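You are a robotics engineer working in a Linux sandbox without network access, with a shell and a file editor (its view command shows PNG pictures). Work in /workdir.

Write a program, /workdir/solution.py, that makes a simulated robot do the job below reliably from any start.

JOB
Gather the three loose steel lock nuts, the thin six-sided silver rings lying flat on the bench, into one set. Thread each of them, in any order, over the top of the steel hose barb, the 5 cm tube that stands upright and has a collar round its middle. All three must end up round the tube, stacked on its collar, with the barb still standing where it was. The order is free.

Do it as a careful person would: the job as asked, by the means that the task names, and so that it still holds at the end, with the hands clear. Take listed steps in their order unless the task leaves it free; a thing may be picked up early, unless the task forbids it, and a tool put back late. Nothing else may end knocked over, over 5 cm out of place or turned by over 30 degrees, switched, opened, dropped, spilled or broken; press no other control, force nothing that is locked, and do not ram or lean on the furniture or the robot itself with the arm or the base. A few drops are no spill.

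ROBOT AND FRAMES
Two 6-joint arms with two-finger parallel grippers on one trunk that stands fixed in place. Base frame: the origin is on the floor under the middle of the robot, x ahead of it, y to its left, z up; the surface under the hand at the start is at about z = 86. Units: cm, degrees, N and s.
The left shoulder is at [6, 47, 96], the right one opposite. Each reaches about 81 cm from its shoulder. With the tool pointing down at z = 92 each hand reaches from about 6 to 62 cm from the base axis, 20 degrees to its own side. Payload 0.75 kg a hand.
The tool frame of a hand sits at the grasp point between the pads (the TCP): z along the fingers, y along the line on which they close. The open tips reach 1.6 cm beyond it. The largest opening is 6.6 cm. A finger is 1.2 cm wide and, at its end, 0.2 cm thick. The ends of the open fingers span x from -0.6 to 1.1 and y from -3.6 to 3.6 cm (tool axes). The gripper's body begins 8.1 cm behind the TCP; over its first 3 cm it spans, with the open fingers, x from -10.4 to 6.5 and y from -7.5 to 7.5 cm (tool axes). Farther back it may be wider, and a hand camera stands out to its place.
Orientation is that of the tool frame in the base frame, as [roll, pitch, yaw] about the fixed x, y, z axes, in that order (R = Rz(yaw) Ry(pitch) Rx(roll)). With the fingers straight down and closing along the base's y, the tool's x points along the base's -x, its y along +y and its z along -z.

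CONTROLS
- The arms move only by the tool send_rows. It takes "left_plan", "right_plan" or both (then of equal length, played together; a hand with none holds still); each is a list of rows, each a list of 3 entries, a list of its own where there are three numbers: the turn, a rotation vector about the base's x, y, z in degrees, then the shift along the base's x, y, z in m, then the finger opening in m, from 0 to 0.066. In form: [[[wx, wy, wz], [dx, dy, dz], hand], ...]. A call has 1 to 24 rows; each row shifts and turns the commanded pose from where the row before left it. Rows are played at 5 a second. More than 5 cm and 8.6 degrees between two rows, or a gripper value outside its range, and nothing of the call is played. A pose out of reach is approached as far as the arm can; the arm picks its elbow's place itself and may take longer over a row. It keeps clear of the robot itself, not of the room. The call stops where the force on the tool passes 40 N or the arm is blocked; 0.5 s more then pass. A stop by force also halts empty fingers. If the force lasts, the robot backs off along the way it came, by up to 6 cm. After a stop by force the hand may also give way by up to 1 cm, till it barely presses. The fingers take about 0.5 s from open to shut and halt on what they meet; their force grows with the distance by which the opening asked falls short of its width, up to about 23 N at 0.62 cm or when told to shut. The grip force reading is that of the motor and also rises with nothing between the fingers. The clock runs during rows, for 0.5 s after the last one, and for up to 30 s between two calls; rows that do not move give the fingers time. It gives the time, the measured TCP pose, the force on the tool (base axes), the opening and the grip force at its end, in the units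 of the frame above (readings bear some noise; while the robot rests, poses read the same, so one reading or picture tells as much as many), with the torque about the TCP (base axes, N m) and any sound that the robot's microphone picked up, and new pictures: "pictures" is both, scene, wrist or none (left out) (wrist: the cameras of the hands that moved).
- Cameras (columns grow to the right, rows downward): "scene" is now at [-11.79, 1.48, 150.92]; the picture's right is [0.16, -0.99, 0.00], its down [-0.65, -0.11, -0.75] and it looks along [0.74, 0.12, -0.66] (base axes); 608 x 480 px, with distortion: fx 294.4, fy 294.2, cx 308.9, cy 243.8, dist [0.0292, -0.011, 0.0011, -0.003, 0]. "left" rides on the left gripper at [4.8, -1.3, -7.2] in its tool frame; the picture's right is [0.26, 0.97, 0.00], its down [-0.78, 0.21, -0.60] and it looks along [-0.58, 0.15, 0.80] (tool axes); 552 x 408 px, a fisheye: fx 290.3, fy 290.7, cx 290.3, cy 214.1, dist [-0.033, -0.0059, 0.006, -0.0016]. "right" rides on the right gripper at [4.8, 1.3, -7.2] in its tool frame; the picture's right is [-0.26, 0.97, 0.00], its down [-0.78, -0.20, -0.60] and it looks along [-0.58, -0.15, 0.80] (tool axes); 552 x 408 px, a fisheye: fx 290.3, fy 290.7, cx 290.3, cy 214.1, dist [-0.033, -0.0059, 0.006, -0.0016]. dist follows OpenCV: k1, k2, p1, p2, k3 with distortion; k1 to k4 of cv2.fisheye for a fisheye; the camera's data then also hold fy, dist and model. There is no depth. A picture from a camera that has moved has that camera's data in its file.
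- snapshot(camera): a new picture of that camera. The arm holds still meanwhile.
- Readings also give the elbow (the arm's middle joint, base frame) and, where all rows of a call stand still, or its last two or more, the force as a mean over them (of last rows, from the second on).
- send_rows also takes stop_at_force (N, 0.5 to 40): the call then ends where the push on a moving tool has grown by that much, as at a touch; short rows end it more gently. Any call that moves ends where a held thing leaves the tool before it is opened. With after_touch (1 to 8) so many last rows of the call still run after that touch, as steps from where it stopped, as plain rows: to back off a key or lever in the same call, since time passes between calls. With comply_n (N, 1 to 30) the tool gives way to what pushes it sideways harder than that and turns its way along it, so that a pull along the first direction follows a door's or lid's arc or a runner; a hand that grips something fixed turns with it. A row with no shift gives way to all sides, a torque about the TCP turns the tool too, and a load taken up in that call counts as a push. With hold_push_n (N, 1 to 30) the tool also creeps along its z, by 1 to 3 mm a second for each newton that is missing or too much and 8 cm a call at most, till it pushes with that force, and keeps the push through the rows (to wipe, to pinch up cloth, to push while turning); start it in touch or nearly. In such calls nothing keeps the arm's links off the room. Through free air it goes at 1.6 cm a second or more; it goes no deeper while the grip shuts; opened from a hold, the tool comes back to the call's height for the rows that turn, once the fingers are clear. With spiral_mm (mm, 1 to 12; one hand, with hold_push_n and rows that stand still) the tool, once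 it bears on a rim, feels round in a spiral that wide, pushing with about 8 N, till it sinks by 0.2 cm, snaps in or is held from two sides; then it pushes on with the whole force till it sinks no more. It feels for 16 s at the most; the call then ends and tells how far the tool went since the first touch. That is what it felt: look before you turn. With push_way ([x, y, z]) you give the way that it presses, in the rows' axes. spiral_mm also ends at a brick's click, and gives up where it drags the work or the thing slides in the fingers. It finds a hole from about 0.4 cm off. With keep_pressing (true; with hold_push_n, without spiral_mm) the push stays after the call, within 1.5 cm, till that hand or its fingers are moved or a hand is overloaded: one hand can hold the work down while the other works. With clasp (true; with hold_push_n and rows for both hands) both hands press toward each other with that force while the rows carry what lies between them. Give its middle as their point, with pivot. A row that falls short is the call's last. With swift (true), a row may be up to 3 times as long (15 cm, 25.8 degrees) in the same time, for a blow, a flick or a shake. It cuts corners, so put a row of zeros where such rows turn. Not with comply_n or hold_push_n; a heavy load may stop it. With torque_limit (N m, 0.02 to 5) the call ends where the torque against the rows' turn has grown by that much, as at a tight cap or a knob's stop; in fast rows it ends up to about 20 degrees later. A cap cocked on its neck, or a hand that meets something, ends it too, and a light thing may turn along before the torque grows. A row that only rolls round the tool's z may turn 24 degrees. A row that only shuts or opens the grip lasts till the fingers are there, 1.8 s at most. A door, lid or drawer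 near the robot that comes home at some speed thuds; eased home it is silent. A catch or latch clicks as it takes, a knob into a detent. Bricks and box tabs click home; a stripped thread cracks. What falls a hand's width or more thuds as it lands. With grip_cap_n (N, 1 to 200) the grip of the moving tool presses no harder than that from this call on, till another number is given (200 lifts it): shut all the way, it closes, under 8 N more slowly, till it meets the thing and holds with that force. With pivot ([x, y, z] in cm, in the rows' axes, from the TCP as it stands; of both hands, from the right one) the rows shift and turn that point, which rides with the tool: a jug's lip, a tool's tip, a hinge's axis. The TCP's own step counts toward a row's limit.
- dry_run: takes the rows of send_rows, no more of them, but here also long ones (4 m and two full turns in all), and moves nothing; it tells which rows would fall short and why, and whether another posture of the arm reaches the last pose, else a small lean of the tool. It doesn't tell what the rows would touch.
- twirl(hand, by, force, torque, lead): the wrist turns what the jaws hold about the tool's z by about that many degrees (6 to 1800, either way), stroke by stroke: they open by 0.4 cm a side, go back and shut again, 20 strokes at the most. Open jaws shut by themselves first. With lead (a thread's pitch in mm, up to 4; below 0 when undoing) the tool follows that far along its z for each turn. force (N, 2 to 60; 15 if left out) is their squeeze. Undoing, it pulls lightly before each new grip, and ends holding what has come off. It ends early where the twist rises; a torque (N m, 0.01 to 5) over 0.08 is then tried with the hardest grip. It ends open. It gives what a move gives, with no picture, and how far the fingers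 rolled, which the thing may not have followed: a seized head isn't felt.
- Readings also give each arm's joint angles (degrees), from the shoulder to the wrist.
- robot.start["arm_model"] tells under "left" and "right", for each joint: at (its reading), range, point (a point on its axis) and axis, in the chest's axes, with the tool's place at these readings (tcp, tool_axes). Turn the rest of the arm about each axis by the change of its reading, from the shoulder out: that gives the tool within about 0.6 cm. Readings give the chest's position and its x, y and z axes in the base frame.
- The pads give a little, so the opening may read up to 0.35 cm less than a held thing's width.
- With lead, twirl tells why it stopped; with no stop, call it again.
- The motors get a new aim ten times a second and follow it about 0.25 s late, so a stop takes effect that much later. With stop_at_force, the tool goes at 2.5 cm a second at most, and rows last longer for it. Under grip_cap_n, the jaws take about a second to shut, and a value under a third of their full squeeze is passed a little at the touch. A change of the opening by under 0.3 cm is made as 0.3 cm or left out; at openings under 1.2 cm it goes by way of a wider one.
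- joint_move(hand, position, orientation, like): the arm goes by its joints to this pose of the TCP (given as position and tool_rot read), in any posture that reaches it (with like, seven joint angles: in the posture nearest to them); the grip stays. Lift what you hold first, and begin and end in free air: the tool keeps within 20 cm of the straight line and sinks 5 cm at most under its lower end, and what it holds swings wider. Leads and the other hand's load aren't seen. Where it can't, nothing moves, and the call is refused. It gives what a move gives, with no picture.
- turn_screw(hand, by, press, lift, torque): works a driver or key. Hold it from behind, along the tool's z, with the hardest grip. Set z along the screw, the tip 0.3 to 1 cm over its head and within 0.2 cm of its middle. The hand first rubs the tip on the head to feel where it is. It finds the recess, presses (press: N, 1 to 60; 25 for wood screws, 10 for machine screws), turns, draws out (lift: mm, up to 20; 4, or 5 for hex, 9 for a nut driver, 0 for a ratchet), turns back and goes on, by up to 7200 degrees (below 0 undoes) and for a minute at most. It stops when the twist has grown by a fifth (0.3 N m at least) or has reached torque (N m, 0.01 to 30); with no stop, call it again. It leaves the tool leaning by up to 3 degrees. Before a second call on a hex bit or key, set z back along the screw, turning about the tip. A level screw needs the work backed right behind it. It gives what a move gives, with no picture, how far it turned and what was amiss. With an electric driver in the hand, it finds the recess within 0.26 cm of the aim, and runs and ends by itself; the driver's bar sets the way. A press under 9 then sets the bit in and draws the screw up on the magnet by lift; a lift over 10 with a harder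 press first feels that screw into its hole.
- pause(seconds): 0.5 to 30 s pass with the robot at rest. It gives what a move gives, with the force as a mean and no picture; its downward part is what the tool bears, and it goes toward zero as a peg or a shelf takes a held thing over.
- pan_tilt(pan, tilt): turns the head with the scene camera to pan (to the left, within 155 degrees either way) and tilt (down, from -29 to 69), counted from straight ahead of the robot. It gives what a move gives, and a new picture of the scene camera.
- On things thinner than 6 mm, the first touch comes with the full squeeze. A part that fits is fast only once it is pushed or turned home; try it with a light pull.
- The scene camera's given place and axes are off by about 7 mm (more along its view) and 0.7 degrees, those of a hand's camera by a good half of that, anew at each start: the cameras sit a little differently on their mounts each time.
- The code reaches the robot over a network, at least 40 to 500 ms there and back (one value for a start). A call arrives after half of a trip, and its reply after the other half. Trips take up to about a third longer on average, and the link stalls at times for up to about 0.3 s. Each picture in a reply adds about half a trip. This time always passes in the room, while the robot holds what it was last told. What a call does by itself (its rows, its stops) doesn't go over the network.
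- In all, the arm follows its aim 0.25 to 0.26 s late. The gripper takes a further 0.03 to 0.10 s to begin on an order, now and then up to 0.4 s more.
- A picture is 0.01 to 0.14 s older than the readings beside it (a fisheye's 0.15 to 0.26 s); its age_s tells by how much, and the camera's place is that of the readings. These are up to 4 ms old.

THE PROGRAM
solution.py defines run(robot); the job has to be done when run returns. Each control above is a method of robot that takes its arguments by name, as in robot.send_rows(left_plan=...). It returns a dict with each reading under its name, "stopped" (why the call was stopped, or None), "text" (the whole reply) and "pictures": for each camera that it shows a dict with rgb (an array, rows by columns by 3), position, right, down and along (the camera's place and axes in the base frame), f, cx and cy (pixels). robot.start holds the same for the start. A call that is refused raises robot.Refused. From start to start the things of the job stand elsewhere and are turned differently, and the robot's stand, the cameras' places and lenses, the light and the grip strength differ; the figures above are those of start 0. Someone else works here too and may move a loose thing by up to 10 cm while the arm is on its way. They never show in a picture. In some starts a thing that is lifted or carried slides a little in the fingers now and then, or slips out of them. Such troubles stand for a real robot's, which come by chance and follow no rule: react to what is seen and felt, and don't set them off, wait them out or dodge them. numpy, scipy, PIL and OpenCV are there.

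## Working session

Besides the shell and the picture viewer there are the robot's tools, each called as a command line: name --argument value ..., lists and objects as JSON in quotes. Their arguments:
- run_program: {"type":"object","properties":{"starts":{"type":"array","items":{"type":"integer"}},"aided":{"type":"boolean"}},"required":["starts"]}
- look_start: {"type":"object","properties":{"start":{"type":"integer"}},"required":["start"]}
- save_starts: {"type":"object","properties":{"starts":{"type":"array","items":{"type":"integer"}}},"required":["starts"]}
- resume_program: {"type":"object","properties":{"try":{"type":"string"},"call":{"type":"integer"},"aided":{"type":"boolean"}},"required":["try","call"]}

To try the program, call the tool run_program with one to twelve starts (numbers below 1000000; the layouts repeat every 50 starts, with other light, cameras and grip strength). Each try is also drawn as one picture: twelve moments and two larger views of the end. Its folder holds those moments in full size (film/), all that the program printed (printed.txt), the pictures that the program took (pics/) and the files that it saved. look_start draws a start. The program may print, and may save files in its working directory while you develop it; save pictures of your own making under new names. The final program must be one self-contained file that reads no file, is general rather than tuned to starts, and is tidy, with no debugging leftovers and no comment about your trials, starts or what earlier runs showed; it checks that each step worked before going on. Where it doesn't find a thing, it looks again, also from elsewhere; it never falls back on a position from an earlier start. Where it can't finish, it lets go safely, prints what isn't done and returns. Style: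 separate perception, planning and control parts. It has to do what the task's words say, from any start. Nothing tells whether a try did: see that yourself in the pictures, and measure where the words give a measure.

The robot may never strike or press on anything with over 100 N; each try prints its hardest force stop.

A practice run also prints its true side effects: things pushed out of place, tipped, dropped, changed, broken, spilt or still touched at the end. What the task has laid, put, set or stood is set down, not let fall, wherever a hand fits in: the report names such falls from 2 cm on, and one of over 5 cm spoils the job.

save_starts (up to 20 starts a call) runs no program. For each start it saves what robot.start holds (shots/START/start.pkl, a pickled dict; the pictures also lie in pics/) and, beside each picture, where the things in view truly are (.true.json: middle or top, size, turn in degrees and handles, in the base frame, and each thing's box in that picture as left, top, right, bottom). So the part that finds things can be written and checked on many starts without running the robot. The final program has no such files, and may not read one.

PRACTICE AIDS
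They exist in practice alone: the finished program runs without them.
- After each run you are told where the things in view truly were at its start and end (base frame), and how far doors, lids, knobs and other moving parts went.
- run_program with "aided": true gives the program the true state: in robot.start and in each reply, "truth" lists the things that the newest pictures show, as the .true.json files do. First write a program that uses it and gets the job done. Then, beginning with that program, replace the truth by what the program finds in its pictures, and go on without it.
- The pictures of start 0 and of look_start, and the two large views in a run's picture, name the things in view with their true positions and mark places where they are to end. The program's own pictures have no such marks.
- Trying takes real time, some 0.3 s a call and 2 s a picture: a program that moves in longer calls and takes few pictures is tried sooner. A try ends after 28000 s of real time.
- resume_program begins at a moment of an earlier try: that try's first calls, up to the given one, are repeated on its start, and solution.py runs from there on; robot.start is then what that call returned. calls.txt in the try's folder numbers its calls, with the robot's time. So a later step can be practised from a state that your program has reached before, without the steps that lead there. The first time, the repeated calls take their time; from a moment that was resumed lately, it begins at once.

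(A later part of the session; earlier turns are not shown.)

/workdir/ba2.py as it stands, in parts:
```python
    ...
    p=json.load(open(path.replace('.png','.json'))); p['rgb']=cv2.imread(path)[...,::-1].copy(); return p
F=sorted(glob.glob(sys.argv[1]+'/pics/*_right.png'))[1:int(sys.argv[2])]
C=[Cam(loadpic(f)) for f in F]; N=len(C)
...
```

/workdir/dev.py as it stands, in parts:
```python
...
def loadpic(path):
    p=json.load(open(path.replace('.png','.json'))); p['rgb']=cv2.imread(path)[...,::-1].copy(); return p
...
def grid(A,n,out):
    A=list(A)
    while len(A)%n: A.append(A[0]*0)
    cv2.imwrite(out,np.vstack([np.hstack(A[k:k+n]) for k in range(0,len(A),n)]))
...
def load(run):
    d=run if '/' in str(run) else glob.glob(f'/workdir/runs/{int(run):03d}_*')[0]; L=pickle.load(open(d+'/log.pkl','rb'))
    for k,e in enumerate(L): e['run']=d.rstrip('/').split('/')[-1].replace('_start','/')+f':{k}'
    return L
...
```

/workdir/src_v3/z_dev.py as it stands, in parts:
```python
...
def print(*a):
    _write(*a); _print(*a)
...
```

run_program --starts '[30,31,32,33,34,35,36,37,38,39]' --aided false

```text
start 30: the program ran to its end; ended at 335 s after 164 calls; force stops 0; side effects: none; picture: runs/021_start30/film.png
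truly, at the start (base frame, cm): steel lock nut middle [28.8, 12.9, 86.2], turned 105.0 degrees; steel hose barb middle [38.4, -3.5, 88.6], turned -171.0 degrees; steel lock nut middle [22.3, -7.5, 86.2], turned -81.0 degrees; steel lock nut middle [28.7, 25.5, 86.2], turned -70.0 degrees; blue plastic cradle middle [54.4, 3.4, 86.4], turned -113.0 degrees; threaded brass nipple middle [57.1, 2.3, 86.9], turned 178.0 degrees; brass nozzle middle [54.8, -19.1, 87.1], turned 164.0 degrees; green tray for passed parts middle [52.5, -22.5, 87.1], turned -90.0 degrees; white plastic roller middle [57.4, 5.3, 86.5], turned -68.0 degrees; brass nozzle middle [54.8, -22.4, 87.1], turned -42.0 degrees; parts scale tare button middle [48.9, 36.0, 87.9], slid to -0.0 (shut 0.0, open 0.2); brass nozzle middle [60.6, 1.6, 86.7], turned -171.0 degrees; nickel pipe union middle [58.8, 9.6, 86.7], turned 173.0 degrees; threaded nickel sleeve middle [60.3, 5.2, 86.7], turned -174.0 degrees; brass fork contact middle [57.5, 11.8, 86.6], turned -166.0 degrees; brass nozzle middle [54.7, -24.9, 87.1], turned 90.0 degrees
truly, at the end (base frame, cm): steel lock nut middle [38.5, -3.5, 89.4], turned 98.0 degrees; steel hose barb middle [38.4, -3.5, 88.6], turned -171.0 degrees; steel lock nut middle [38.3, -3.4, 88.6], turned -102.0 degrees; steel lock nut middle [38.3, -3.6, 89.0], turned -73.0 degrees; green tray for passed parts middle [52.5, -22.5, 87.1], turned -90.0 degrees; ink pad middle [50.0, -54.0, 86.7], turned -90.0 degrees; brass nozzle middle [54.7, -24.9, 87.1], turned 90.0 degrees; brass nozzle middle [54.8, -22.4, 87.1], turned -42.0 degrees; parts scale middle [57.5, 41.5, 86.9], turned -90.0 degrees; brass nozzle middle [54.8, -19.1, 87.1], turned 164.0 degrees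; pen middle [59.2, -37.5, 86.5], turned -86.0 degrees; bronze bush middle [52.1, 57.5, 86.9], turned -136.0 degrees; sponge middle [40.0, 68.0, 87.6]; lid of the ink pad middle [57.3, -54.0, 86.4], turned to 180.0 degrees (shut 0.0, open 180.0); threaded brass nipple middle [52.6, 62.1, 87.3], turned 46.0 degrees; vice jaw middle [21.0, -75.0, 93.0], slid to 0.0 (shut 0.0, open 8.0)
truly, parts that move: parts scale tare button slides from 0 (shut) to 2 (open) mm: -0 at the start, -0 to -0 on the way, -0 at the end; lid of the ink pad turns from 0 (shut) to 180 (open) degrees: 180 at the start, 180 to 180 on the way, 180 at the end; vice jaw slides from 0 (shut) to 80 (open) mm: 0 at the start, 0 to 0 on the way, 0 at the end
Trying again: no nut lies where one was expected.
All three nuts are on the barb.

start 31: the program ran to its end; ended at 295 s after 162 calls; force stops 0; side effects: none; picture: runs/021_start31/film.png
truly, at the start (base frame, cm): steel lock nut middle [23.7, 15.1, 86.2], turned 143.0 degrees; steel hose barb middle [22.1, 3.7, 88.6], turned 43.0 degrees; steel lock nut middle [41.7, 3.6, 86.2], turned 30.0 degrees; steel lock nut middle [24.0, 23.7, 86.2], turned -143.0 degrees; bronze bush middle [52.1, 57.5, 86.9], turned -136.0 degrees; bronze bush middle [53.3, 6.0, 86.5], turned -90.0 degrees; parts scale middle [57.5, 41.5, 86.9], turned -90.0 degrees; blue plastic cradle middle [54.4, 3.4, 86.4], turned -113.0 degrees; sponge middle [40.0, 68.0, 87.6]; threaded brass nipple middle [52.7, 62.0, 87.3], turned 46.0 degrees; brass nozzle middle [57.1, 58.1, 87.1], turned -116.0 degrees; white flanged bearing middle [55.9, 7.9, 86.4], turned -90.0 degrees; threaded brass nipple middle [57.1, 2.3, 86.9], turned 178.0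 degrees; steel tray for unwashed parts middle [54.5, 61.5, 86.9], turned -90.0 degrees; white plastic roller middle [57.4, 5.3, 86.5], turned -68.0 degrees; brass fork contact middle [57.5, 11.8, 86.6], turned -166.0 degrees
truly, at the end (base frame, cm): steel lock nut middle [22.2, 3.7, 89.0], turned 145.0 degrees; steel hose barb middle [22.1, 3.7, 88.6], turned 43.0 degrees; steel lock nut middle [22.1, 3.7, 89.4], turned 25.0 degrees; steel lock nut middle [22.0, 3.7, 88.6], turned -155.0 degrees; parts scale middle [57.5, 41.5, 86.9], turned -90.0 degrees; green tray for passed parts middle [52.5, -22.5, 87.1], turned -90.0 degrees; ink pad middle [50.0, -54.0, 86.7], turned -90.0 degrees; brass nozzle middle [54.7, -24.9, 87.1], turned 90.0 degrees; bronze bush middle [52.1, 57.5, 86.9], turned -136.0 degrees; brass nozzle middle [54.8, -22.4, 87.1], turned -42.0 degrees; sponge middle [40.0, 68.0, 87.6]; brass nozzle middle [54.8, -19.1, 87.1], turned 164.0 degrees; pen middle [59.2, -37.5, 86.5], turned -86.0 degrees; threaded brass nipple middle [52.7, 62.0, 87.3], turned 46.0 degrees; brass nozzle middle [57.1, 58.1, 87.1], turned -116.0 degrees; steel tray for unwashed parts middle [54.5, 61.5, 86.9], turned -90.0 degrees
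truly, parts that move: degreaser spray trigger turns from 0 (shut) to 20 (open) degrees: -0 at the start, -0 to -0 on the way, -0 at the end; lid of the ink pad turns from 0 (shut) to 180 (open) degrees: 180 at the start, 180 to 180 on the way, 180 at the end; vice jaw slides from 0 (shut) to 80 (open) mm: 0 at the start, 0 to 0 on the way, 0 at the end; parts scale tare button slides from 0 (shut) to 2 (open) mm: -0 at the start, -0 to -0 on the way, -0 at the end
Trying again: no nut lies where one was expected.
All three nuts are on the barb.

start 32: the program ran to its end; ended at 339 s after 178 calls; force stops 0; side effects: none; picture: runs/021_start32/film.png
truly, at the start (base frame, cm): steel lock nut middle [36.8, -4.4, 86.2], turned 95.0 degrees; steel hose barb middle [21.3, -14.6, 88.6], turned 12.0 degrees; steel lock nut middle [35.2, -9.1, 86.2], turned 111.0 degrees; steel lock nut middle [35.3, 0.0, 86.2], turned 59.0 degrees; bronze bush middle [53.3, -4.0, 86.5], turned -90.0 degrees; white flanged bearing middle [55.9, -2.1, 86.4], turned -90.0 degrees; blue plastic cradle middle [54.4, -6.6, 86.4], turned -113.0 degrees; brass fork contact middle [57.5, 1.8, 86.6], turned -166.0 degrees; nickel pipe union middle [58.8, -0.4, 86.7], turned 173.0 degrees; white plastic roller middle [57.4, -4.7, 86.5], turned -68.0 degrees; threaded brass nipple middle [57.1, -7.7, 86.9], turned 178.0 degrees; parts scale tare button middle [48.9, 26.0, 87.9], slid to -0.0 (shut 0.0, open 0.2); threaded nickel sleeve middle [60.3, -4.8, 86.7], turned -174.0 degrees; brass nozzle middle [60.6, -8.4, 86.7], turned -171.0 degrees; knurled brass screw middle [63.5, 0.8, 86.5], turned -168.0 degrees; steel cam spindle middle [64.5, -2.7, 87.5], turned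 35.0 degrees
truly, at the end (base frame, cm): steel lock nut middle [21.3, -14.6, 89.4], turned 90.0 degrees; steel hose barb middle [21.3, -14.6, 88.6], turned 12.0 degrees; steel lock nut middle [21.4, -14.7, 89.0], turned 88.0 degrees; steel lock nut middle [21.3, -14.6, 88.6], turned 32.0 degrees; parts scale tare button middle [48.9, 26.0, 87.9], slid to -0.0 (shut 0.0, open 0.2); sponge middle [40.0, 58.0, 87.6]; green tray for passed parts middle [52.5, -32.5, 87.1], turned -90.0 degrees; bronze bush middle [52.1, 47.5, 86.9], turned -136.0 degrees; brass nozzle middle [54.7, -34.9, 87.1], turned 90.0 degrees; brass nozzle middle [54.8, -32.4, 87.1], turned -42.0 degrees; brass nozzle middle [54.8, -29.1, 87.1], turned 164.0 degrees; threaded brass nipple middle [52.6, 52.1, 87.3], turned 46.0 degrees; bronze bush middle [52.5, 54.5, 86.9], turned -99.0 degrees; parts scale middle [57.5, 31.5, 86.9], turned -90.0 degrees; steel tray for unwashed parts middle [54.5, 51.5, 86.9], turned -90.0 degrees; brass nozzle middle [57.1, 48.1, 87.1], turned -116.0 degrees
truly, parts that move: parts scale tare button slides from 0 (shut) to 2 (open) mm: -0 at the start, -0 to -0 on the way, -0 at the end
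Trying again: the right arm was stopped: stopped in row 10 (right hand): the held thing left the tool; the commanded pose is now the measured one.
Trying again: no nut lies where one was expected.
All three nuts are on the barb.

start 33: the program ran to its end; ended at 359 s after 182 calls; force stops 0; side effects: none; picture: runs/021_start33/film.png
truly, at the start (base frame, cm): steel lock nut middle [33.1, 21.2, 86.2], turned -130.0 degrees; steel hose barb middle [44.4, -1.8, 88.6], turned 64.0 degrees; steel lock nut middle [38.0, -2.4, 86.2], turned 48.0 degrees; steel lock nut middle [27.8, 23.1, 86.2], turned 92.0 degrees; blue plastic cradle middle [54.4, 3.4, 86.4], turned -113.0 degrees; brass nozzle middle [54.8, -19.1, 87.1], turned 164.0 degrees; green tray for passed parts middle [52.5, -22.5, 87.1], turned -90.0 degrees; threaded brass nipple middle [57.1, 2.3, 86.9], turned 178.0 degrees; brass nozzle middle [54.8, -22.4, 87.1], turned -42.0 degrees; white plastic roller middle [57.4, 5.3, 86.5], turned -68.0 degrees; parts scale tare button middle [48.9, 36.0, 87.9], slid to -0.0 (shut 0.0, open 0.2); brass nozzle middle [54.7, -24.9, 87.1], turned 90.0 degrees; brass nozzle middle [60.6, 1.6, 86.7], turned -171.0 degrees; threaded nickel sleeve middle [60.3, 5.2, 86.7], turned -174.0 degrees; nickel pipe union middle [58.8, 9.6, 86.7], turned 173.0 degrees; brass fork contact middle [57.5, 11.8, 86.6], turned -166.0 degrees
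truly, at the end (base frame, cm): steel lock nut middle [44.3, -1.9, 89.0], turned -127.0 degrees; steel hose barb middle [44.4, -1.8, 88.6], turned 64.0 degrees; steel lock nut middle [44.4, -1.8, 89.4], turned 52.0 degrees; steel lock nut middle [44.4, -1.8, 88.6], turned -127.0 degrees; parts scale tare button middle [48.9, 36.0, 87.9], slid to -0.0 (shut 0.0, open 0.2); ink pad middle [50.0, -54.0, 86.7], turned -90.0 degrees; green tray for passed parts middle [52.5, -22.5, 87.1], turned -90.0 degrees; brass nozzle middle [54.7, -24.9, 87.1], turned 90.0 degrees; parts scale middle [57.5, 41.5, 86.9], turned -90.0 degrees; brass nozzle middle [54.8, -22.4, 87.1], turned -42.0 degrees; pen middle [59.2, -37.5, 86.5], turned -86.0 degrees; brass nozzle middle [54.8, -19.1, 87.1], turned 164.0 degrees; sponge middle [40.0, 68.0, 87.6]; lid of the ink pad middle [57.3, -54.0, 86.4], turned to 180.0 degrees (shut 0.0, open 180.0); vice jaw middle [20.9, -75.0, 93.0], slid to 0.0 (shut 0.0, open 8.0); brass nozzle middle [57.1, 58.1, 87.1], turned -116.0 degrees
truly, parts that move: parts scale tare button slides from 0 (shut) to 2 (open) mm: -0 at the start, -0 to -0 on the way, -0 at the end; zero key of the tester slides from 0 (shut) to 2 (open) mm: -0 at the start, -0 to -0 on the way, -0 at the end; lid of the ink pad turns from 0 (shut) to 180 (open) degrees: 180 at the start, 180 to 180 on the way, 180 at the end; vice jaw slides from 0 (shut) to 80 (open) mm: 0 at the start, 0 to 0 on the way, 0 at the end
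All three nuts are on the barb.

start 34: the program ran to its end; ended at 359 s after 169 calls; force stops 0; side effects: none; picture: runs/021_start34/film.png
truly, at the start (base frame, cm): steel lock nut middle [29.2, 24.6, 86.2], turned 144.0 degrees; steel hose barb middle [29.1, 10.3, 88.6], turned -7.0 degrees; steel lock nut middle [24.3, -14.1, 86.2], turned 138.0 degrees; steel lock nut middle [23.5, 6.4, 86.2], turned 5.0 degrees; bronze bush middle [53.3, 1.0, 86.5], turned -90.0 degrees; parts scale tare button middle [48.9, 31.0, 87.9], slid to -0.0 (shut 0.0, open 0.2); blue plastic cradle middle [54.4, -1.6, 86.4], turned -113.0 degrees; threaded brass nipple middle [57.1, -2.7, 86.9], turned 178.0 degrees; white flanged bearing middle [55.9, 2.9, 86.4], turned -90.0 degrees; white plastic roller middle [57.4, 0.3, 86.5], turned -68.0 degrees; nickel pipe union middle [58.8, 4.6, 86.7], turned 173.0 degrees; brass fork contact middle [57.5, 6.8, 86.6], turned -166.0 degrees; brass nozzle middle [60.6, -3.4, 86.7], turned -171.0 degrees; threaded nickel sleeve middle [60.3, 0.2, 86.7], turned -174.0 degrees; parts scale middle [57.5, 36.5, 86.9], turned -90.0 degrees; brass nozzle middle [54.8, -24.1, 87.1], turned 164.0 degrees
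truly, at the end (base frame, cm): steel lock nut middle [29.1, 10.5, 88.6], turned 158.0 degrees; steel hose barb middle [29.1, 10.3, 88.6], turned -7.0 degrees; steel lock nut middle [29.1, 10.3, 89.4], turned 143.0 degrees; steel lock nut middle [29.2, 10.2, 89.0], turned -32.0 degrees; parts scale tare button middle [48.9, 31.0, 87.9], slid to -0.0 (shut 0.0, open 0.2); green tray for passed parts middle [52.5, -27.5, 87.1], turned -90.0 degrees; brass nozzle middle [54.7, -29.9, 87.1], turned 90.0 degrees; brass nozzle middle [54.8, -27.4, 87.1], turned -42.0 degrees; brass nozzle middle [54.8, -24.1, 87.1], turned 164.0 degrees; sponge middle [40.0, 63.0, 87.6]; parts scale middle [57.5, 36.5, 86.9], turned -90.0 degrees; ink pad middle [50.0, -59.0, 86.7], turned -90.0 degrees; pen middle [59.2, -42.5, 86.5], turned -86.0 degrees; threaded brass nipple middle [52.7, 57.0, 87.3], turned 46.0 degrees; brass nozzle middle [57.1, 53.1, 87.1], turned -116.0 degrees; steel tray for unwashed parts middle [54.5, 56.5, 86.9], turned -90.0 degrees
truly, parts that move: parts scale tare button slides from 0 (shut) to 2 (open) mm: -0 at the start, -0 to -0 on the way, -0 at the end
All three nuts are on the barb.

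start 35: the program ran to its end; ended at 384 s after 188 calls; force stops 0; side effects: none; picture: runs/021_start35/film.png
truly, at the start (base frame, cm): steel lock nut middle [35.8, 19.4, 86.2], turned -21.0 degrees; steel hose barb middle [32.8, 4.4, 88.6], turned -51.0 degrees; steel lock nut middle [44.8, -13.3, 86.2], turned -127.0 degrees; steel lock nut middle [30.7, 12.0, 86.2], turned -139.0 degrees; parts scale tare button middle [48.9, 26.0, 87.9], slid to -0.0 (shut 0.0, open 0.2); bronze bush middle [53.3, -4.0, 86.5], turned -90.0 degrees; blue plastic cradle middle [54.4, -6.6, 86.4], turned -113.0 degrees; threaded brass nipple middle [57.1, -7.7, 86.9], turned 178.0 degrees; white flanged bearing middle [55.9, -2.1, 86.4], turned -90.0 degrees; white plastic roller middle [57.4, -4.7, 86.5], turned -68.0 degrees; brass nozzle middle [60.6, -8.4, 86.7], turned -171.0 degrees; parts scale middle [57.5, 31.5, 86.9], turned -90.0 degrees; brass nozzle middle [54.8, -29.1, 87.1], turned 164.0 degrees; nickel pipe union middle [58.8, -0.4, 86.7], turned 173.0 degrees; brass fork contact middle [57.5, 1.8, 86.6], turned -166.0 degrees; threaded nickel sleeve middle [60.3, -4.8, 86.7], turned -174.0 degrees
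truly, at the end (base frame, cm): steel lock nut middle [32.8, 4.5, 88.6], turned -23.0 degrees; steel hose barb middle [32.8, 4.4, 88.6], turned -51.0 degrees; steel lock nut middle [32.6, 4.4, 89.0], turned -103.0 degrees; steel lock nut middle [32.8, 4.3, 89.4], turned -133.0 degrees; sponge middle [40.0, 58.0, 87.6]; green tray for passed parts middle [52.5, -32.5, 87.1], turned -90.0 degrees; brass nozzle middle [54.7, -34.9, 87.1], turned 90.0 degrees; brass nozzle middle [54.8, -32.4, 87.1], turned -42.0 degrees; brass nozzle middle [54.8, -29.1, 87.1], turned 164.0 degrees; parts scale middle [57.5, 31.5, 86.9], turned -90.0 degrees; steel tray for unwashed parts middle [54.5, 51.5, 86.9], turned -90.0 degrees; pen middle [59.2, -47.5, 86.5], turned -86.0 degrees; ink pad middle [50.0, -64.0, 86.7], turned -90.0 degrees; red tray for rejects middle [65.5, -32.5, 87.1], turned -90.0 degrees; blue plastic cradle middle [54.4, -6.6, 86.4], turned -113.0 degrees
truly, parts that move: parts scale tare button slides from 0 (shut) to 2 (open) mm: -0 at the start, -0 to -0 on the way, -0 at the end
Trying again: no nut lies where one was expected.
Trying again: the left arm was stopped: stopped in row 5 (left hand): the held thing left the tool; the commanded pose is now the measured one.
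Trying again: no nut lies where one was expected.
All three nuts are on the barb.

start 36: the program ran to its end; ended at 317 s after 161 calls; force stops 0; side effects: none; picture: runs/021_start36/film.png
truly, at the start (base frame, cm): steel lock nut middle [34.7, 22.5, 86.2], turned 47.0 degrees; steel hose barb middle [21.3, -10.1, 88.6], turned 9.0 degrees; steel lock nut middle [23.2, -22.7, 86.2], turned -94.0 degrees; steel lock nut middle [35.7, 8.6, 86.2], turned 6.0 degrees; bronze bush middle [53.3, 1.0, 86.5], turned -90.0 degrees; green tray for passed parts middle [52.5, -27.5, 87.1], turned -90.0 degrees; white flanged bearing middle [55.9, 2.9, 86.4], turned -90.0 degrees; brass nozzle middle [54.8, -24.1, 87.1], turned 164.0 degrees; blue plastic cradle middle [54.4, -1.6, 86.4], turned -113.0 degrees; brass fork contact middle [57.5, 6.8, 86.6], turned -166.0 degrees; parts scale tare button middle [48.9, 31.0, 87.9], slid to -0.0 (shut 0.0, open 0.2); brass nozzle middle [54.8, -27.4, 87.1], turned -42.0 degrees; nickel pipe union middle [58.8, 4.6, 86.7], turned 173.0 degrees; white plastic roller middle [57.4, 0.3, 86.5], turned -68.0 degrees; brass nozzle middle [54.7, -29.9, 87.1], turned 90.0 degrees; threaded brass nipple middle [57.1, -2.7, 86.9], turned 178.0 degrees
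truly, at the end (base frame, cm): steel lock nut middle [21.4, -10.0, 88.6], turned 20.0 degrees; steel hose barb middle [21.3, -10.1, 88.6], turned 9.0 degrees; steel lock nut middle [21.3, -10.2, 89.4], turned -79.0 degrees; steel lock nut middle [21.3, -10.0, 89.0], turned 21.0 degrees; parts scale tare button middle [48.9, 31.0, 87.9], slid to -0.0 (shut 0.0, open 0.2); green tray for passed parts middle [52.5, -27.5, 87.1], turned -90.0 degrees; brass nozzle middle [54.7, -29.9, 87.1], turned 90.0 degrees; brass nozzle middle [54.8, -27.4, 87.1], turned -42.0 degrees; sponge middle [40.0, 63.0, 87.6]; brass nozzle middle [54.8, -24.1, 87.1], turned 164.0 degrees; parts scale middle [57.5, 36.5, 86.9], turned -90.0 degrees; ink pad middle [50.0, -59.0, 86.7], turned -90.0 degrees; pen middle [59.2, -42.5, 86.5], turned -86.0 degrees; threaded brass nipple middle [52.6, 57.1, 87.3], turned 46.0 degrees; steel tray for unwashed parts middle [54.5, 56.5, 86.9], turned -90.0 degrees; lid of the ink pad middle [57.3, -59.0, 86.4], turned to 180.0 degrees (shut 0.0, open 180.0)
truly, parts that move: parts scale tare button slides from 0 (shut) to 2 (open) mm: -0 at the start, -0 to -0 on the way, -0 at the end; lid of the ink pad turns from 0 (shut) to 180 (open) degrees: 180 at the start, 180 to 180 on the way, 180 at the end
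Trying again: no nut lies where one was expected.
All three nuts are on the barb.

start 37: the program ran to its end; ended at 308 s after 162 calls; force stops 0; side effects: none; picture: runs/021_start37/film.png
truly, at the start (base frame, cm): steel lock nut middle [23.0, 11.1, 86.2], turned -48.0 degrees; steel hose barb middle [25.8, -4.0, 88.6], turned -9.0 degrees; steel lock nut middle [40.6, -12.3, 86.2], turned -152.0 degrees; steel lock nut middle [24.7, 8.3, 86.2], turned -9.0 degrees; parts scale tare button middle [48.9, 31.0, 87.9], slid to -0.0 (shut 0.0, open 0.2); green tray for passed parts middle [52.5, -27.5, 87.1], turned -90.0 degrees; brass nozzle middle [54.8, -24.1, 87.1], turned 164.0 degrees; brass nozzle middle [54.8, -27.4, 87.1], turned -42.0 degrees; blue plastic cradle middle [54.4, -1.6, 86.4], turned -113.0 degrees; brass fork contact middle [57.5, 6.8, 86.6], turned -166.0 degrees; brass nozzle middle [54.7, -29.9, 87.1], turned 90.0 degrees; threaded brass nipple middle [57.1, -2.7, 86.9], turned 178.0 degrees; nickel pipe union middle [58.8, 4.6, 86.7], turned 173.0 degrees; white plastic roller middle [57.4, 0.3, 86.5], turned -68.0 degrees; parts scale middle [57.5, 36.5, 86.9], turned -90.0 degrees; knurled brass screw middle [63.5, 5.8, 86.5], turned -168.0 degrees
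truly, at the end (base frame, cm): steel lock nut middle [25.8, -4.0, 88.6], turned -55.0 degrees; steel hose barb middle [25.8, -4.0, 88.6], turned -10.0 degrees; steel lock nut middle [25.7, -4.0, 89.4], turned -149.0 degrees; steel lock nut middle [25.9, -3.9, 89.0], turned -45.0 degrees; green tray for passed parts middle [52.5, -27.5, 87.1], turned -90.0 degrees; sponge middle [40.0, 63.0, 87.6]; brass nozzle middle [54.7, -29.9, 87.1], turned 90.0 degrees; brass nozzle middle [54.8, -27.4, 87.1], turned -42.0 degrees; parts scale middle [57.5, 36.5, 86.9], turned -90.0 degrees; brass nozzle middle [54.8, -24.1, 87.1], turned 164.0 degrees; ink pad middle [50.0, -59.0, 86.7], turned -90.0 degrees; pen middle [59.2, -42.5, 86.5], turned -86.0 degrees; steel tray for unwashed parts middle [54.5, 56.5, 86.9], turned -90.0 degrees; lid of the ink pad middle [57.3, -59.0, 86.4], turned to 180.0 degrees (shut 0.0, open 180.0); red tray for rejects middle [65.5, -27.5, 87.1], turned -90.0 degrees; batch card middle [66.2, -43.0, 86.0], turned -86.0 degrees
truly, parts that move: parts scale tare button slides from 0 (shut) to 2 (open) mm: -0 at the start, -0 to -0 on the way, -0 at the end; lid of the ink pad turns from 0 (shut) to 180 (open) degrees: 180 at the start, 180 to 180 on the way, 180 at the end
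Trying again: no nut lies where one was expected.
All three nuts are on the barb.

start 38: the program ran to its end; ended at 360 s after 163 calls; force stops 0; side effects: none; picture: runs/021_start38/film.png
truly, at the start (base frame, cm): steel lock nut middle [32.9, 11.4, 86.2], turned -71.0 degrees; steel hose barb middle [29.8, -5.9, 88.6], turned -36.0 degrees; steel lock nut middle [44.8, -19.4, 86.2], turned -72.0 degrees; steel lock nut middle [22.1, 23.0, 86.2], turned -168.0 degrees; parts scale tare button middle [48.9, 31.0, 87.9], slid to -0.0 (shut 0.0, open 0.2); blue plastic cradle middle [54.4, -1.6, 86.4], turned -113.0 degrees; brass nozzle middle [54.8, -24.1, 87.1], turned 164.0 degrees; green tray for passed parts middle [52.5, -27.5, 87.1], turned -90.0 degrees; threaded brass nipple middle [57.1, -2.7, 86.9], turned 178.0 degrees; brass nozzle middle [54.8, -27.4, 87.1], turned -42.0 degrees; parts scale middle [57.5, 36.5, 86.9], turned -90.0 degrees; brass fork contact middle [57.5, 6.8, 86.6], turned -166.0 degrees; white plastic roller middle [57.4, 0.3, 86.5], turned -68.0 degrees; brass nozzle middle [54.7, -29.9, 87.1], turned 90.0 degrees; nickel pipe union middle [58.8, 4.6, 86.7], turned 173.0 degrees; brass nozzle middle [60.6, -3.4, 86.7], turned -171.0 degrees
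truly, at the end (base frame, cm): steel lock nut middle [29.7, -6.0, 89.0], turned -91.0 degrees; steel hose barb middle [29.8, -5.9, 88.6], turned -36.0 degrees; steel lock nut middle [29.7, -5.9, 88.6], turned -44.0 degrees; steel lock nut middle [29.8, -5.9, 89.4], turned -151.0 degrees; parts scale tare button middle [48.9, 31.0, 87.9], slid to -0.0 (shut 0.0, open 0.2); green tray for passed parts middle [52.5, -27.5, 87.1], turned -90.0 degrees; sponge middle [40.0, 63.0, 87.6]; brass nozzle middle [54.7, -29.9, 87.1], turned 90.0 degrees; bronze bush middle [52.1, 52.5, 86.9], turned -136.0 degrees; brass nozzle middle [54.8, -27.4, 87.1], turned -42.0 degrees; parts scale middle [57.5, 36.5, 86.9], turned -90.0 degrees; brass nozzle middle [54.8, -24.1, 87.1], turned 164.0 degrees; threaded brass nipple middle [52.7, 57.0, 87.3], turned 46.0 degrees; ink pad middle [50.0, -59.0, 86.7], turned -90.0 degrees; pen middle [59.2, -42.5, 86.5], turned -86.0 degrees; steel tray for unwashed parts middle [54.5, 56.5, 86.9], turned -90.0 degrees
truly, parts that move: parts scale tare button slides from 0 (shut) to 2 (open) mm: -0 at the start, -0 to -0 on the way, -0 at the end; lid of the ink pad turns from 0 (shut) to 180 (open) degrees: 180 at the start, 180 to 180 on the way, 180 at the end
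Trying again: no nut lies where one was expected.
All three nuts are on the barb.

start 39: the program ran to its end; ended at 371 s after 184 calls; force stops 0; side effects: lock nut tipped; picture: runs/021_start39/film.png
truly, at the start (base frame, cm): steel lock nut middle [38.0, 19.2, 86.2], turned -19.0 degrees; steel hose barb middle [32.2, -7.0, 88.6], turned 132.0 degrees; steel lock nut middle [31.1, -16.0, 86.2], turned -21.0 degrees; steel lock nut middle [21.3, -0.9, 86.2], turned -145.0 degrees; parts scale tare button middle [48.9, 31.0, 87.9], slid to -0.0 (shut 0.0, open 0.2); bronze bush middle [53.3, 1.0, 86.5], turned -90.0 degrees; brass fork contact middle [57.5, 6.8, 86.6], turned -166.0 degrees; white flanged bearing middle [55.9, 2.9, 86.4], turned -90.0 degrees; blue plastic cradle middle [54.4, -1.6, 86.4], turned -113.0 degrees; nickel pipe union middle [58.8, 4.6, 86.7], turned 173.0 degrees; white plastic roller middle [57.4, 0.3, 86.5], turned -68.0 degrees; threaded brass nipple middle [57.1, -2.7, 86.9], turned 178.0 degrees; threaded nickel sleeve middle [60.3, 0.2, 86.7], turned -174.0 degrees; knurled brass screw middle [63.5, 5.8, 86.5], turned -168.0 degrees; green tray for passed parts middle [52.5, -27.5, 87.1], turned -90.0 degrees; brass nozzle middle [54.8, -24.1, 87.1], turned 164.0 degrees
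truly, at the end (base frame, cm): steel lock nut middle [32.2, -7.0, 89.0], turned 41.0 degrees; steel hose barb middle [32.2, -7.0, 88.6], turned 132.0 degrees; steel lock nut middle [32.2, -7.0, 89.4], turned -39.0 degrees; steel lock nut middle [32.4, -7.0, 88.6], turned -139.0 degrees; parts scale tare button middle [48.9, 31.0, 87.9], slid to -0.0 (shut 0.0, open 0.2); green tray for passed parts middle [52.5, -27.5, 87.1], turned -90.0 degrees; brass nozzle middle [54.7, -29.9, 87.1], turned 90.0 degrees; brass nozzle middle [54.8, -27.4, 87.1], turned -42.0 degrees; sponge middle [40.0, 63.0, 87.6]; brass nozzle middle [54.8, -24.1, 87.1], turned 164.0 degrees; bronze bush middle [52.1, 52.5, 86.9], turned -136.0 degrees; parts scale middle [57.5, 36.5, 86.9], turned -90.0 degrees; ink pad middle [50.0, -59.0, 86.7], turned -90.0 degrees; pen middle [59.2, -42.5, 86.5], turned -86.0 degrees; threaded brass nipple middle [52.6, 57.1, 87.3], turned 46.0 degrees; steel tray for unwashed parts middle [54.5, 56.5, 86.9], turned -90.0 degrees
truly, parts that move: parts scale tare button slides from 0 (shut) to 2 (open) mm: -0 at the start, -0 to -0 on the way, -0 at the end; lid of the ink pad turns from 0 (shut) to 180 (open) degrees: 180 at the start, 180 to 180 on the way, 180 at the end
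Trying again: the left arm was stopped: stopped in row 6 (left hand): the held thing left the tool; the commanded pose is now the measured one.
All three nuts are on the barb.
```

View /workdir/runs/021_start39/film.png

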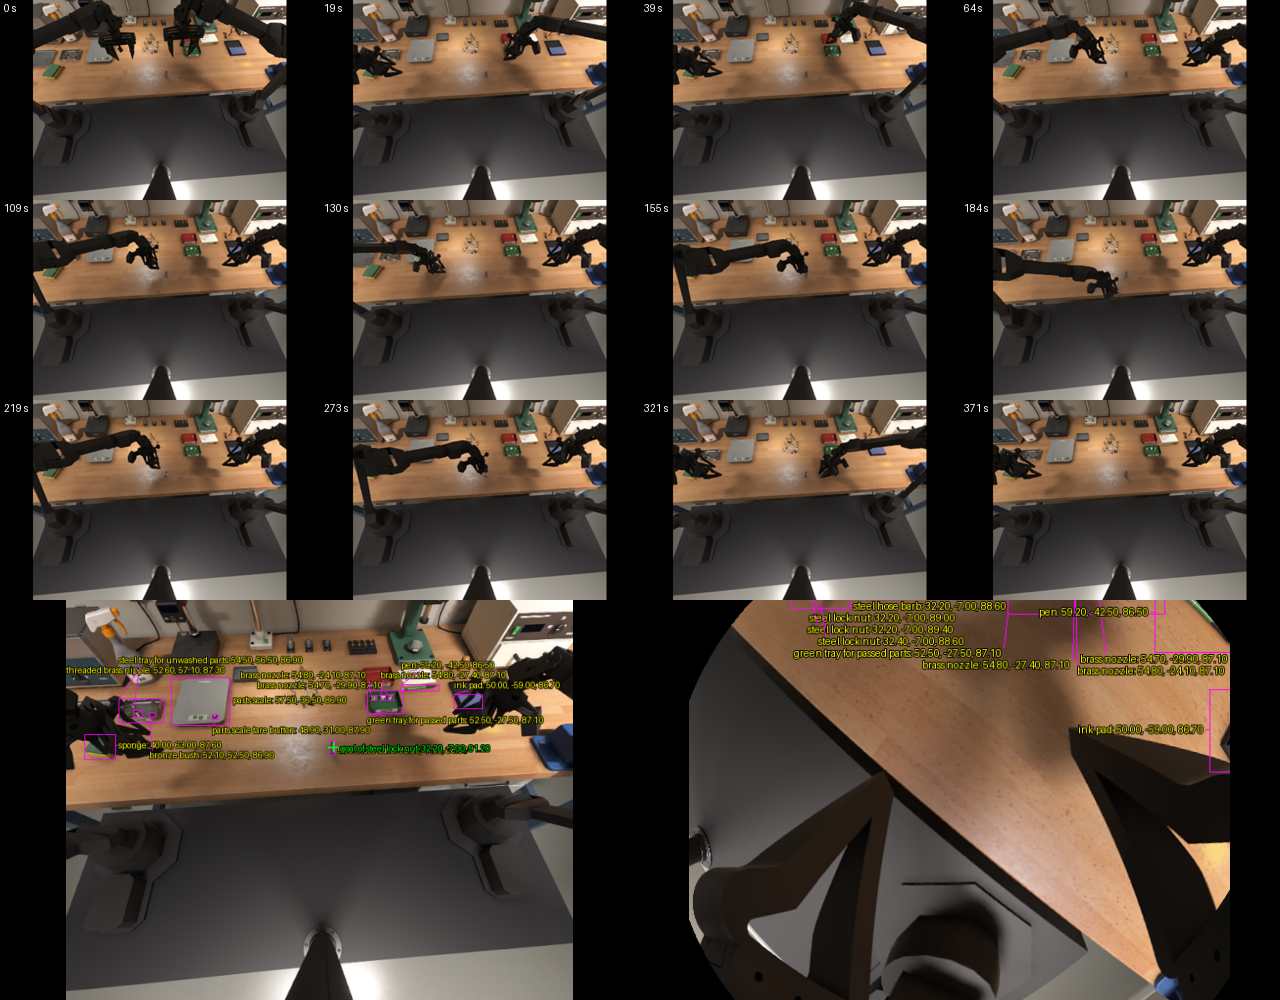

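```bash
cd /workdir; ls runs/021_start39 runs/021_start39/pics | head -80; head -c 1500 runs/021_start39/calls.txt; cp solution.py solution_final1.py
```

```text
runs/021_start39:
calls.txt
film
film.png
pics
printed.txt
solution.py

runs/021_start39/pics:
000_left.json
000_left.png
000_right.json
000_right.png
000_scene.json
000_scene.png
009_right.json
009_right.png
012_right.json
012_right.png
014_right.json
014_right.png
017_right.json
017_right.png
019_right.json
019_right.png
022_right.json
022_right.png
024_right.json
024_right.png
027_right.json
027_right.png
032_left.json
032_left.png
035_left.json
035_left.png
037_left.json
037_left.png
040_left.json
040_left.png
042_left.json
042_left.png
045_left.json
045_left.png
047_left.json
047_left.png
050_left.json
050_left.png
053_left.json
053_left.png
055_left.json
055_left.png
059_left.json
059_left.png
064_left.json
064_left.png
067_left.json
067_left.png
083_left.json
083_left.png
090_left.json
090_left.png
095_left.json
095_left.png
097_left.json
097_left.png
112_left.json
112_left.png
115_left.json
115_left.png
119_left.json
119_left.png
127_left.json
127_left.png
130_left.json
130_left.png
133_left.json
133_left.png
135_left.json
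135_left.png
138_left.json
1 0.9 s joint_move
2 1.9 s joint_move
3 7.1 s send_rows
4 12.1 s send_rows
5 13.3 s send_rows
6 15.8 s send_rows
7 16.8 s send_rows
8 19.0 s send_rows
9 19.9 s send_rows
10 21.9 s send_rows
11 22.9 s send_rows
12 25.0 s send_rows
13 25.9 s send_rows
14 28.7 s send_rows
15 29.6 s send_rows
16 32.1 s send_rows
17 33.0 s send_rows
18 35.6 s send_rows
19 36.5 s send_rows
20 39.2 s send_rows
21 40.1 s send_rows
22 43.7 s send_rows
23 44.8 s send_rows
24 47.4 s send_rows
25 48.3 s send_rows
26 50.8 s send_rows
27 51.7 s send_rows
28 53.7 s send_rows
29 54.6 s send_rows
30 56.8 s send_rows
31 57.8 s send_rows
32 60.5 s send_rows
33 61.4 s send_rows
34 63.9 s send_rows
35 64.9 s send_rows
36 67.2 s send_rows
37 68.1 s send_rows
38 70.9 s send_rows
39 71.8 s send_rows
40 81.6 s send_rows
41 82.6 s send_rows
42 84.7 s send_rows
43 85.7 s send_rows
44 108.6 s send_rows
45 111.6 s send_rows
46 112.6 s send_rows
47 115.6 s send_rows
48 117.2 s send_rows
49 119.4 s send_rows
50 120.3 s send_rows
51 123.5 s send_rows
52 124.4 s send_rows
53 127.2 s send_rows
54 128.6 s send_rows
55 130.0 s send_rows
56 131.3 s send_rows
57 133.7 s send_rows
58 135.0 s send_rows
59 137.3 s send_rows
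60 139.3 s send_rows
61 141.3 s send_rows
62 142.8 s send_rows
63 146.4 s send_rows
64 148.6 s send_rows
65 149.5 s send_rows
66 152.1 s send_rows
67 155.1 s send_rows
68 156.2 s joint_move
69 157.8 s send_rows
70 160.1 s send_rows
71 161.0 s send_rows
72 163.6 s send_rows
73 165.1 s send_rows
74 167.3 s send_row
```

```bash
cd /workdir && sed -n 55,100p runs/021_start39/calls.txt | tr '\n' ';'; python - <<'EOF'
from dev import *
d='runs/021_start39/pics/'
fs=sorted(glob.glob(d+'*_left.png'))
A=[]
for f in fs:
    n=int(f.split('/')[-1][:3])
    if 59<=n<=119:
        p=loadpic(f); im=cv2.imread(f); cv2.putText(im,f"{n} cam {np.round(p['position'],1)}",(5,20),0,.6,(0,255,255),2); A.append(cv2.resize(im,None,fx=.75,fy=.75,interpolation=cv2.INTER_AREA))
grid(A,4,'v/a.png'); print(len(A))
EOF
```

```text
55 130.0 s send_rows;56 131.3 s send_rows;57 133.7 s send_rows;58 135.0 s send_rows;59 137.3 s send_rows;60 139.3 s send_rows;61 141.3 s send_rows;62 142.8 s send_rows;63 146.4 s send_rows;64 148.6 s send_rows;65 149.5 s send_rows;66 152.1 s send_rows;67 155.1 s send_rows;68 156.2 s joint_move;69 157.8 s send_rows;70 160.1 s send_rows;71 161.0 s send_rows;72 163.6 s send_rows;73 165.1 s send_rows;74 167.3 s send_rows;75 168.2 s send_rows;76 171.1 s send_rows;77 172.0 s send_rows;78 174.5 s send_rows;79 175.9 s send_rows;80 177.3 s send_rows;81 178.6 s send_rows;82 180.8 s send_rows;83 181.9 s send_rows;84 184.1 s send_rows;85 185.8 s send_rows;86 187.8 s send_rows;87 189.4 s send_rows;88 191.5 s send_rows;89 193.7 s send_rows;90 194.6 s send_rows;91 196.9 s send_rows;92 197.8 s send_rows;93 199.8 s send_rows;94 201.3 s send_rows;95 203.1 s send_rows;96 204.1 s send_rows;97 207.4 s send_rows;98 209.4 s send_rows;99 211.9 s send_rows;100 213.3 s send_rows;10
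```

View /workdir/v/a.png

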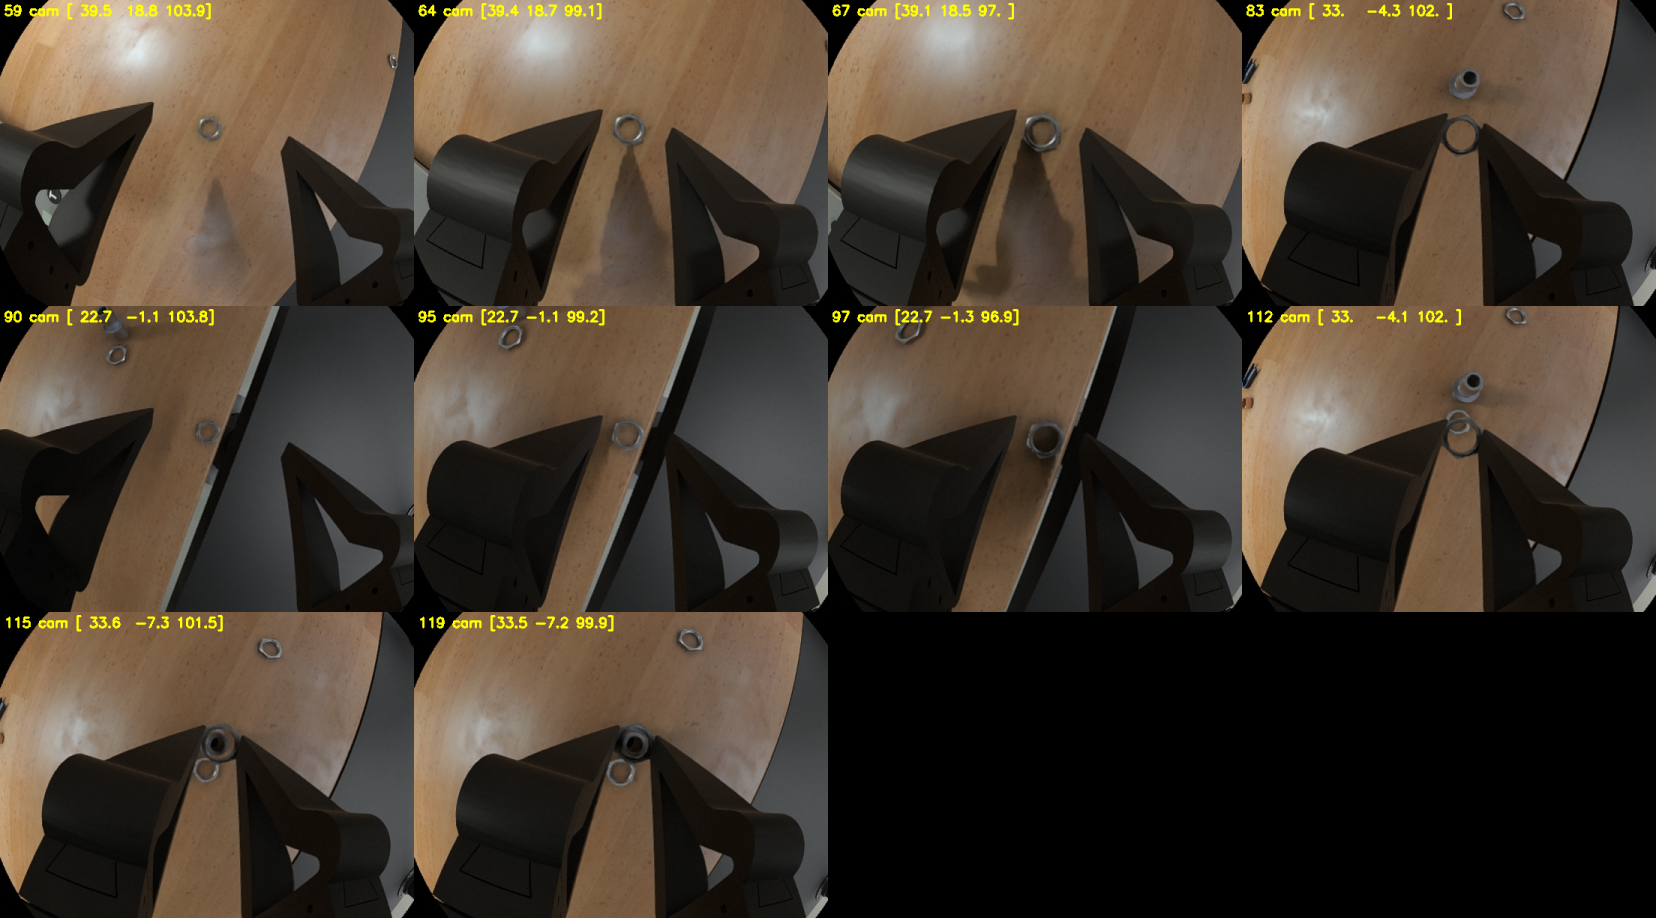

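```bash
cd /workdir && python - <<'EOF'
from dev import *
d='runs/021_start39/pics/'
fs=sorted(glob.glob(d+'*_left.png')+glob.glob(d+'*_right.png'),key=lambda f:f.split('/')[-1])
A=[]
for f in fs:
    n=int(f.split('/')[-1][:3]); p=loadpic(f)
    if n>=59 and (p['position'][2]<98 or n in(83,112) or (n>130 and 101.6<p['position'][2]<102.5)):
        im=cv2.imread(f); cx=275 if 'left' in f else 305
        c=im[120:230,cx-55:cx+55]; c=cv2.resize(c,None,fx=3,fy=3,interpolation=cv2.INTER_CUBIC); c=(255*(c/255.)**0.7).astype(np.uint8)
        cv2.putText(c,f"{n} {np.round(p['position'],1)}",(5,20),0,.6,(0,255,255),2); A.append(c)
grid(A,4,'v/a.png'); print(len(A))
EOF
```

```text
11
```

View /workdir/v/a.png

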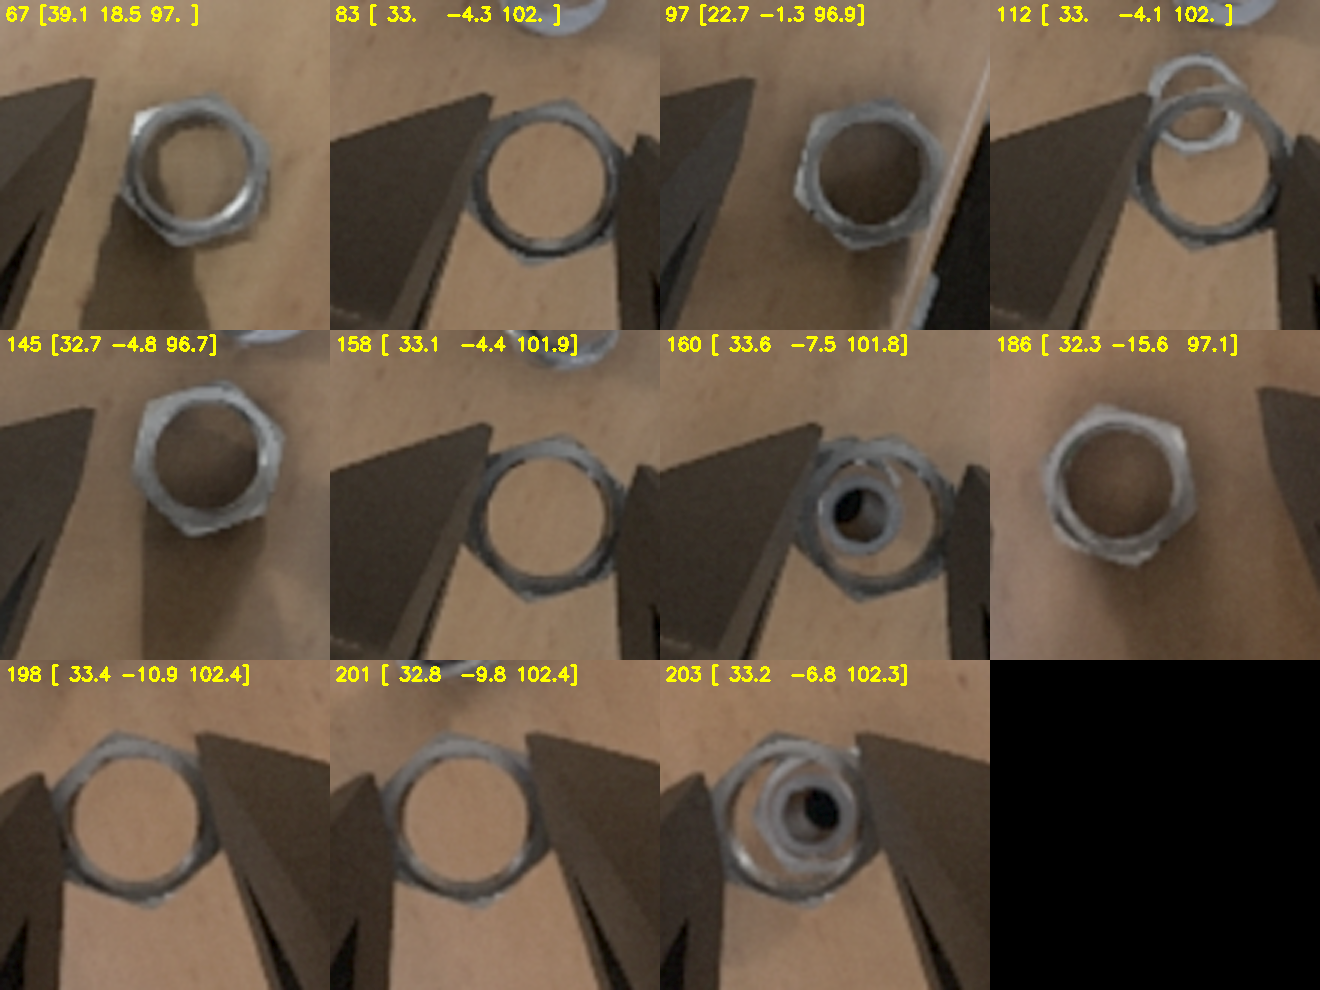

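```bash
cd /workdir && python - <<'EOF'
from dev import *
import os
for d in sorted(glob.glob('runs/0*')):
    if not os.path.exists(d+'/log.pkl'): continue
    try: L=load(d)
    except Exception as e: continue
    ks=[(k,e.get('who'),t['tilt']) for k,e in enumerate(L) if isinstance(e,dict) for t in e.get('truth',[]) if 'nut' in t['name'] and t.get('tilt',0)>120]
    if ks: print(d,ks)
L=load('runs/019_start55'); print(L[30]['truth'])
EOF
```

```text
runs/009_start6 [(17, 'run', 180), (18, 'run', 180), (19, 'run', 180), (20, 'run', 180), (21, 'run', 180), (22, 'run', 180), (23, 'run', 180), (24, 'run', 180), (25, 'run', 180), (26, 'run', 180), (27, 'run', 180), (28, 'run', 180), (29, 'run', 180), (30, 'run', 180), (31, 'run', 180), (31, 'run', 180), (32, 'run', 180), (32, 'run', 180), (33, 'run', 180), (33, 'run', 180), (34, 'run', 180), (34, 'run', 180), (35, 'run', 180), (35, 'run', 180), (36, 'run', 180), (36, 'run', 180), (37, 'run', 180), (37, 'run', 180), (38, 'run', 180), (38, 'run', 180), (39, 'run', 180), (39, 'run', 180), (40, 'run', 180), (40, 'run', 180), (41, 'run', 180), (41, 'run', 180), (42, 'run', 180), (42, 'run', 180), (43, 'run', 180), (43, 'run', 180), (44, 'run', 180), (44, 'run', 180), (44, 'run', 180), (45, 'run', 180), (45, 'run', 180), (45, 'run', 180), (46, 'run', 180), (46, 'run', 180), (46, 'run', 180), (47, 'run', 180), (47, 'run', 180), (47, 'run', 180), (48, 'run', 180), (48, 'run', 180), (48, 'run', 180), (49, 'run', 180), (49, 'run', 180), (49, 'run', 180), (50, 'run', 180), (50, 'run', 180), (50, 'run', 180), (51, 'run', 180), (51, 'run', 180), (51, 'run', 180), (52, 'run', 180), (52, 'run', 180), (52, 'run', 180), (53, 'run', 180), (53, 'run', 180), (53, 'run', 180)]
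runs/019_start55 [(23, 'inspect', 180), (24, 'inspect', 180), (25, 'look_from', 180), (26, 'look_from', 180), (27, 'approach', 180), (28, 'approach', 180), (29, 'thread', 180), (30, 'thread', 180), (31, 'thread', 180), (32, 'enter', 180), (33, 'seat', 180), (34, 'look_from', 180), (35, 'look_from', 180), (36, 'inspect', 180), (37, 'approach', 180), (38, 'approach', 180), (39, 'thread', 180), (40, 'thread', 180), (41, 'thread', 180), (42, 'enter', 179), (43, 'seat', 180), (44, 'look_from', 180), (45, 'look_from', 180), (46, 'inspect', 180), (47, 'approach', 180), (48, 'approach', 180), (49, 'thread', 180), (50, 'thread', 180), (51, 'thread', 180), (52, 'enter', 180), (53, 'seat', 179), (54, 'look_from', 180), (55, 'look_from', 180)]
[{'name': 'steel lock nut', 'centre': [41.8, 1.7, 86.2], 'size': [2.1, 1.8, 0.4], 'yaw': 69.0, 'tilt': 0, 'foot_top_z': [86.0, 86.4]}, {'name': 'steel hose barb', 'centre': [39.6, -11.0, 88.6], 'size': [1.8, 1.8, 5.1], 'yaw': 104.0, 'tilt': 0, 'foot_top_z': [86.0, 91.1]}, {'name': 'steel lock nut', 'centre': [38.7, -13.7, 92.3], 'size': [2.1, 1.8, 0.4], 'yaw': 72.0, 'tilt': 180, 'foot_top_z': [92.1, 92.5]}, {'name': 'steel lock nut', 'centre': [37.6, 6.4, 86.2], 'size': [2.1, 1.8, 0.4], 'yaw': 95.0, 'tilt': 0, 'foot_top_z': [86.0, 86.4]}]
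```

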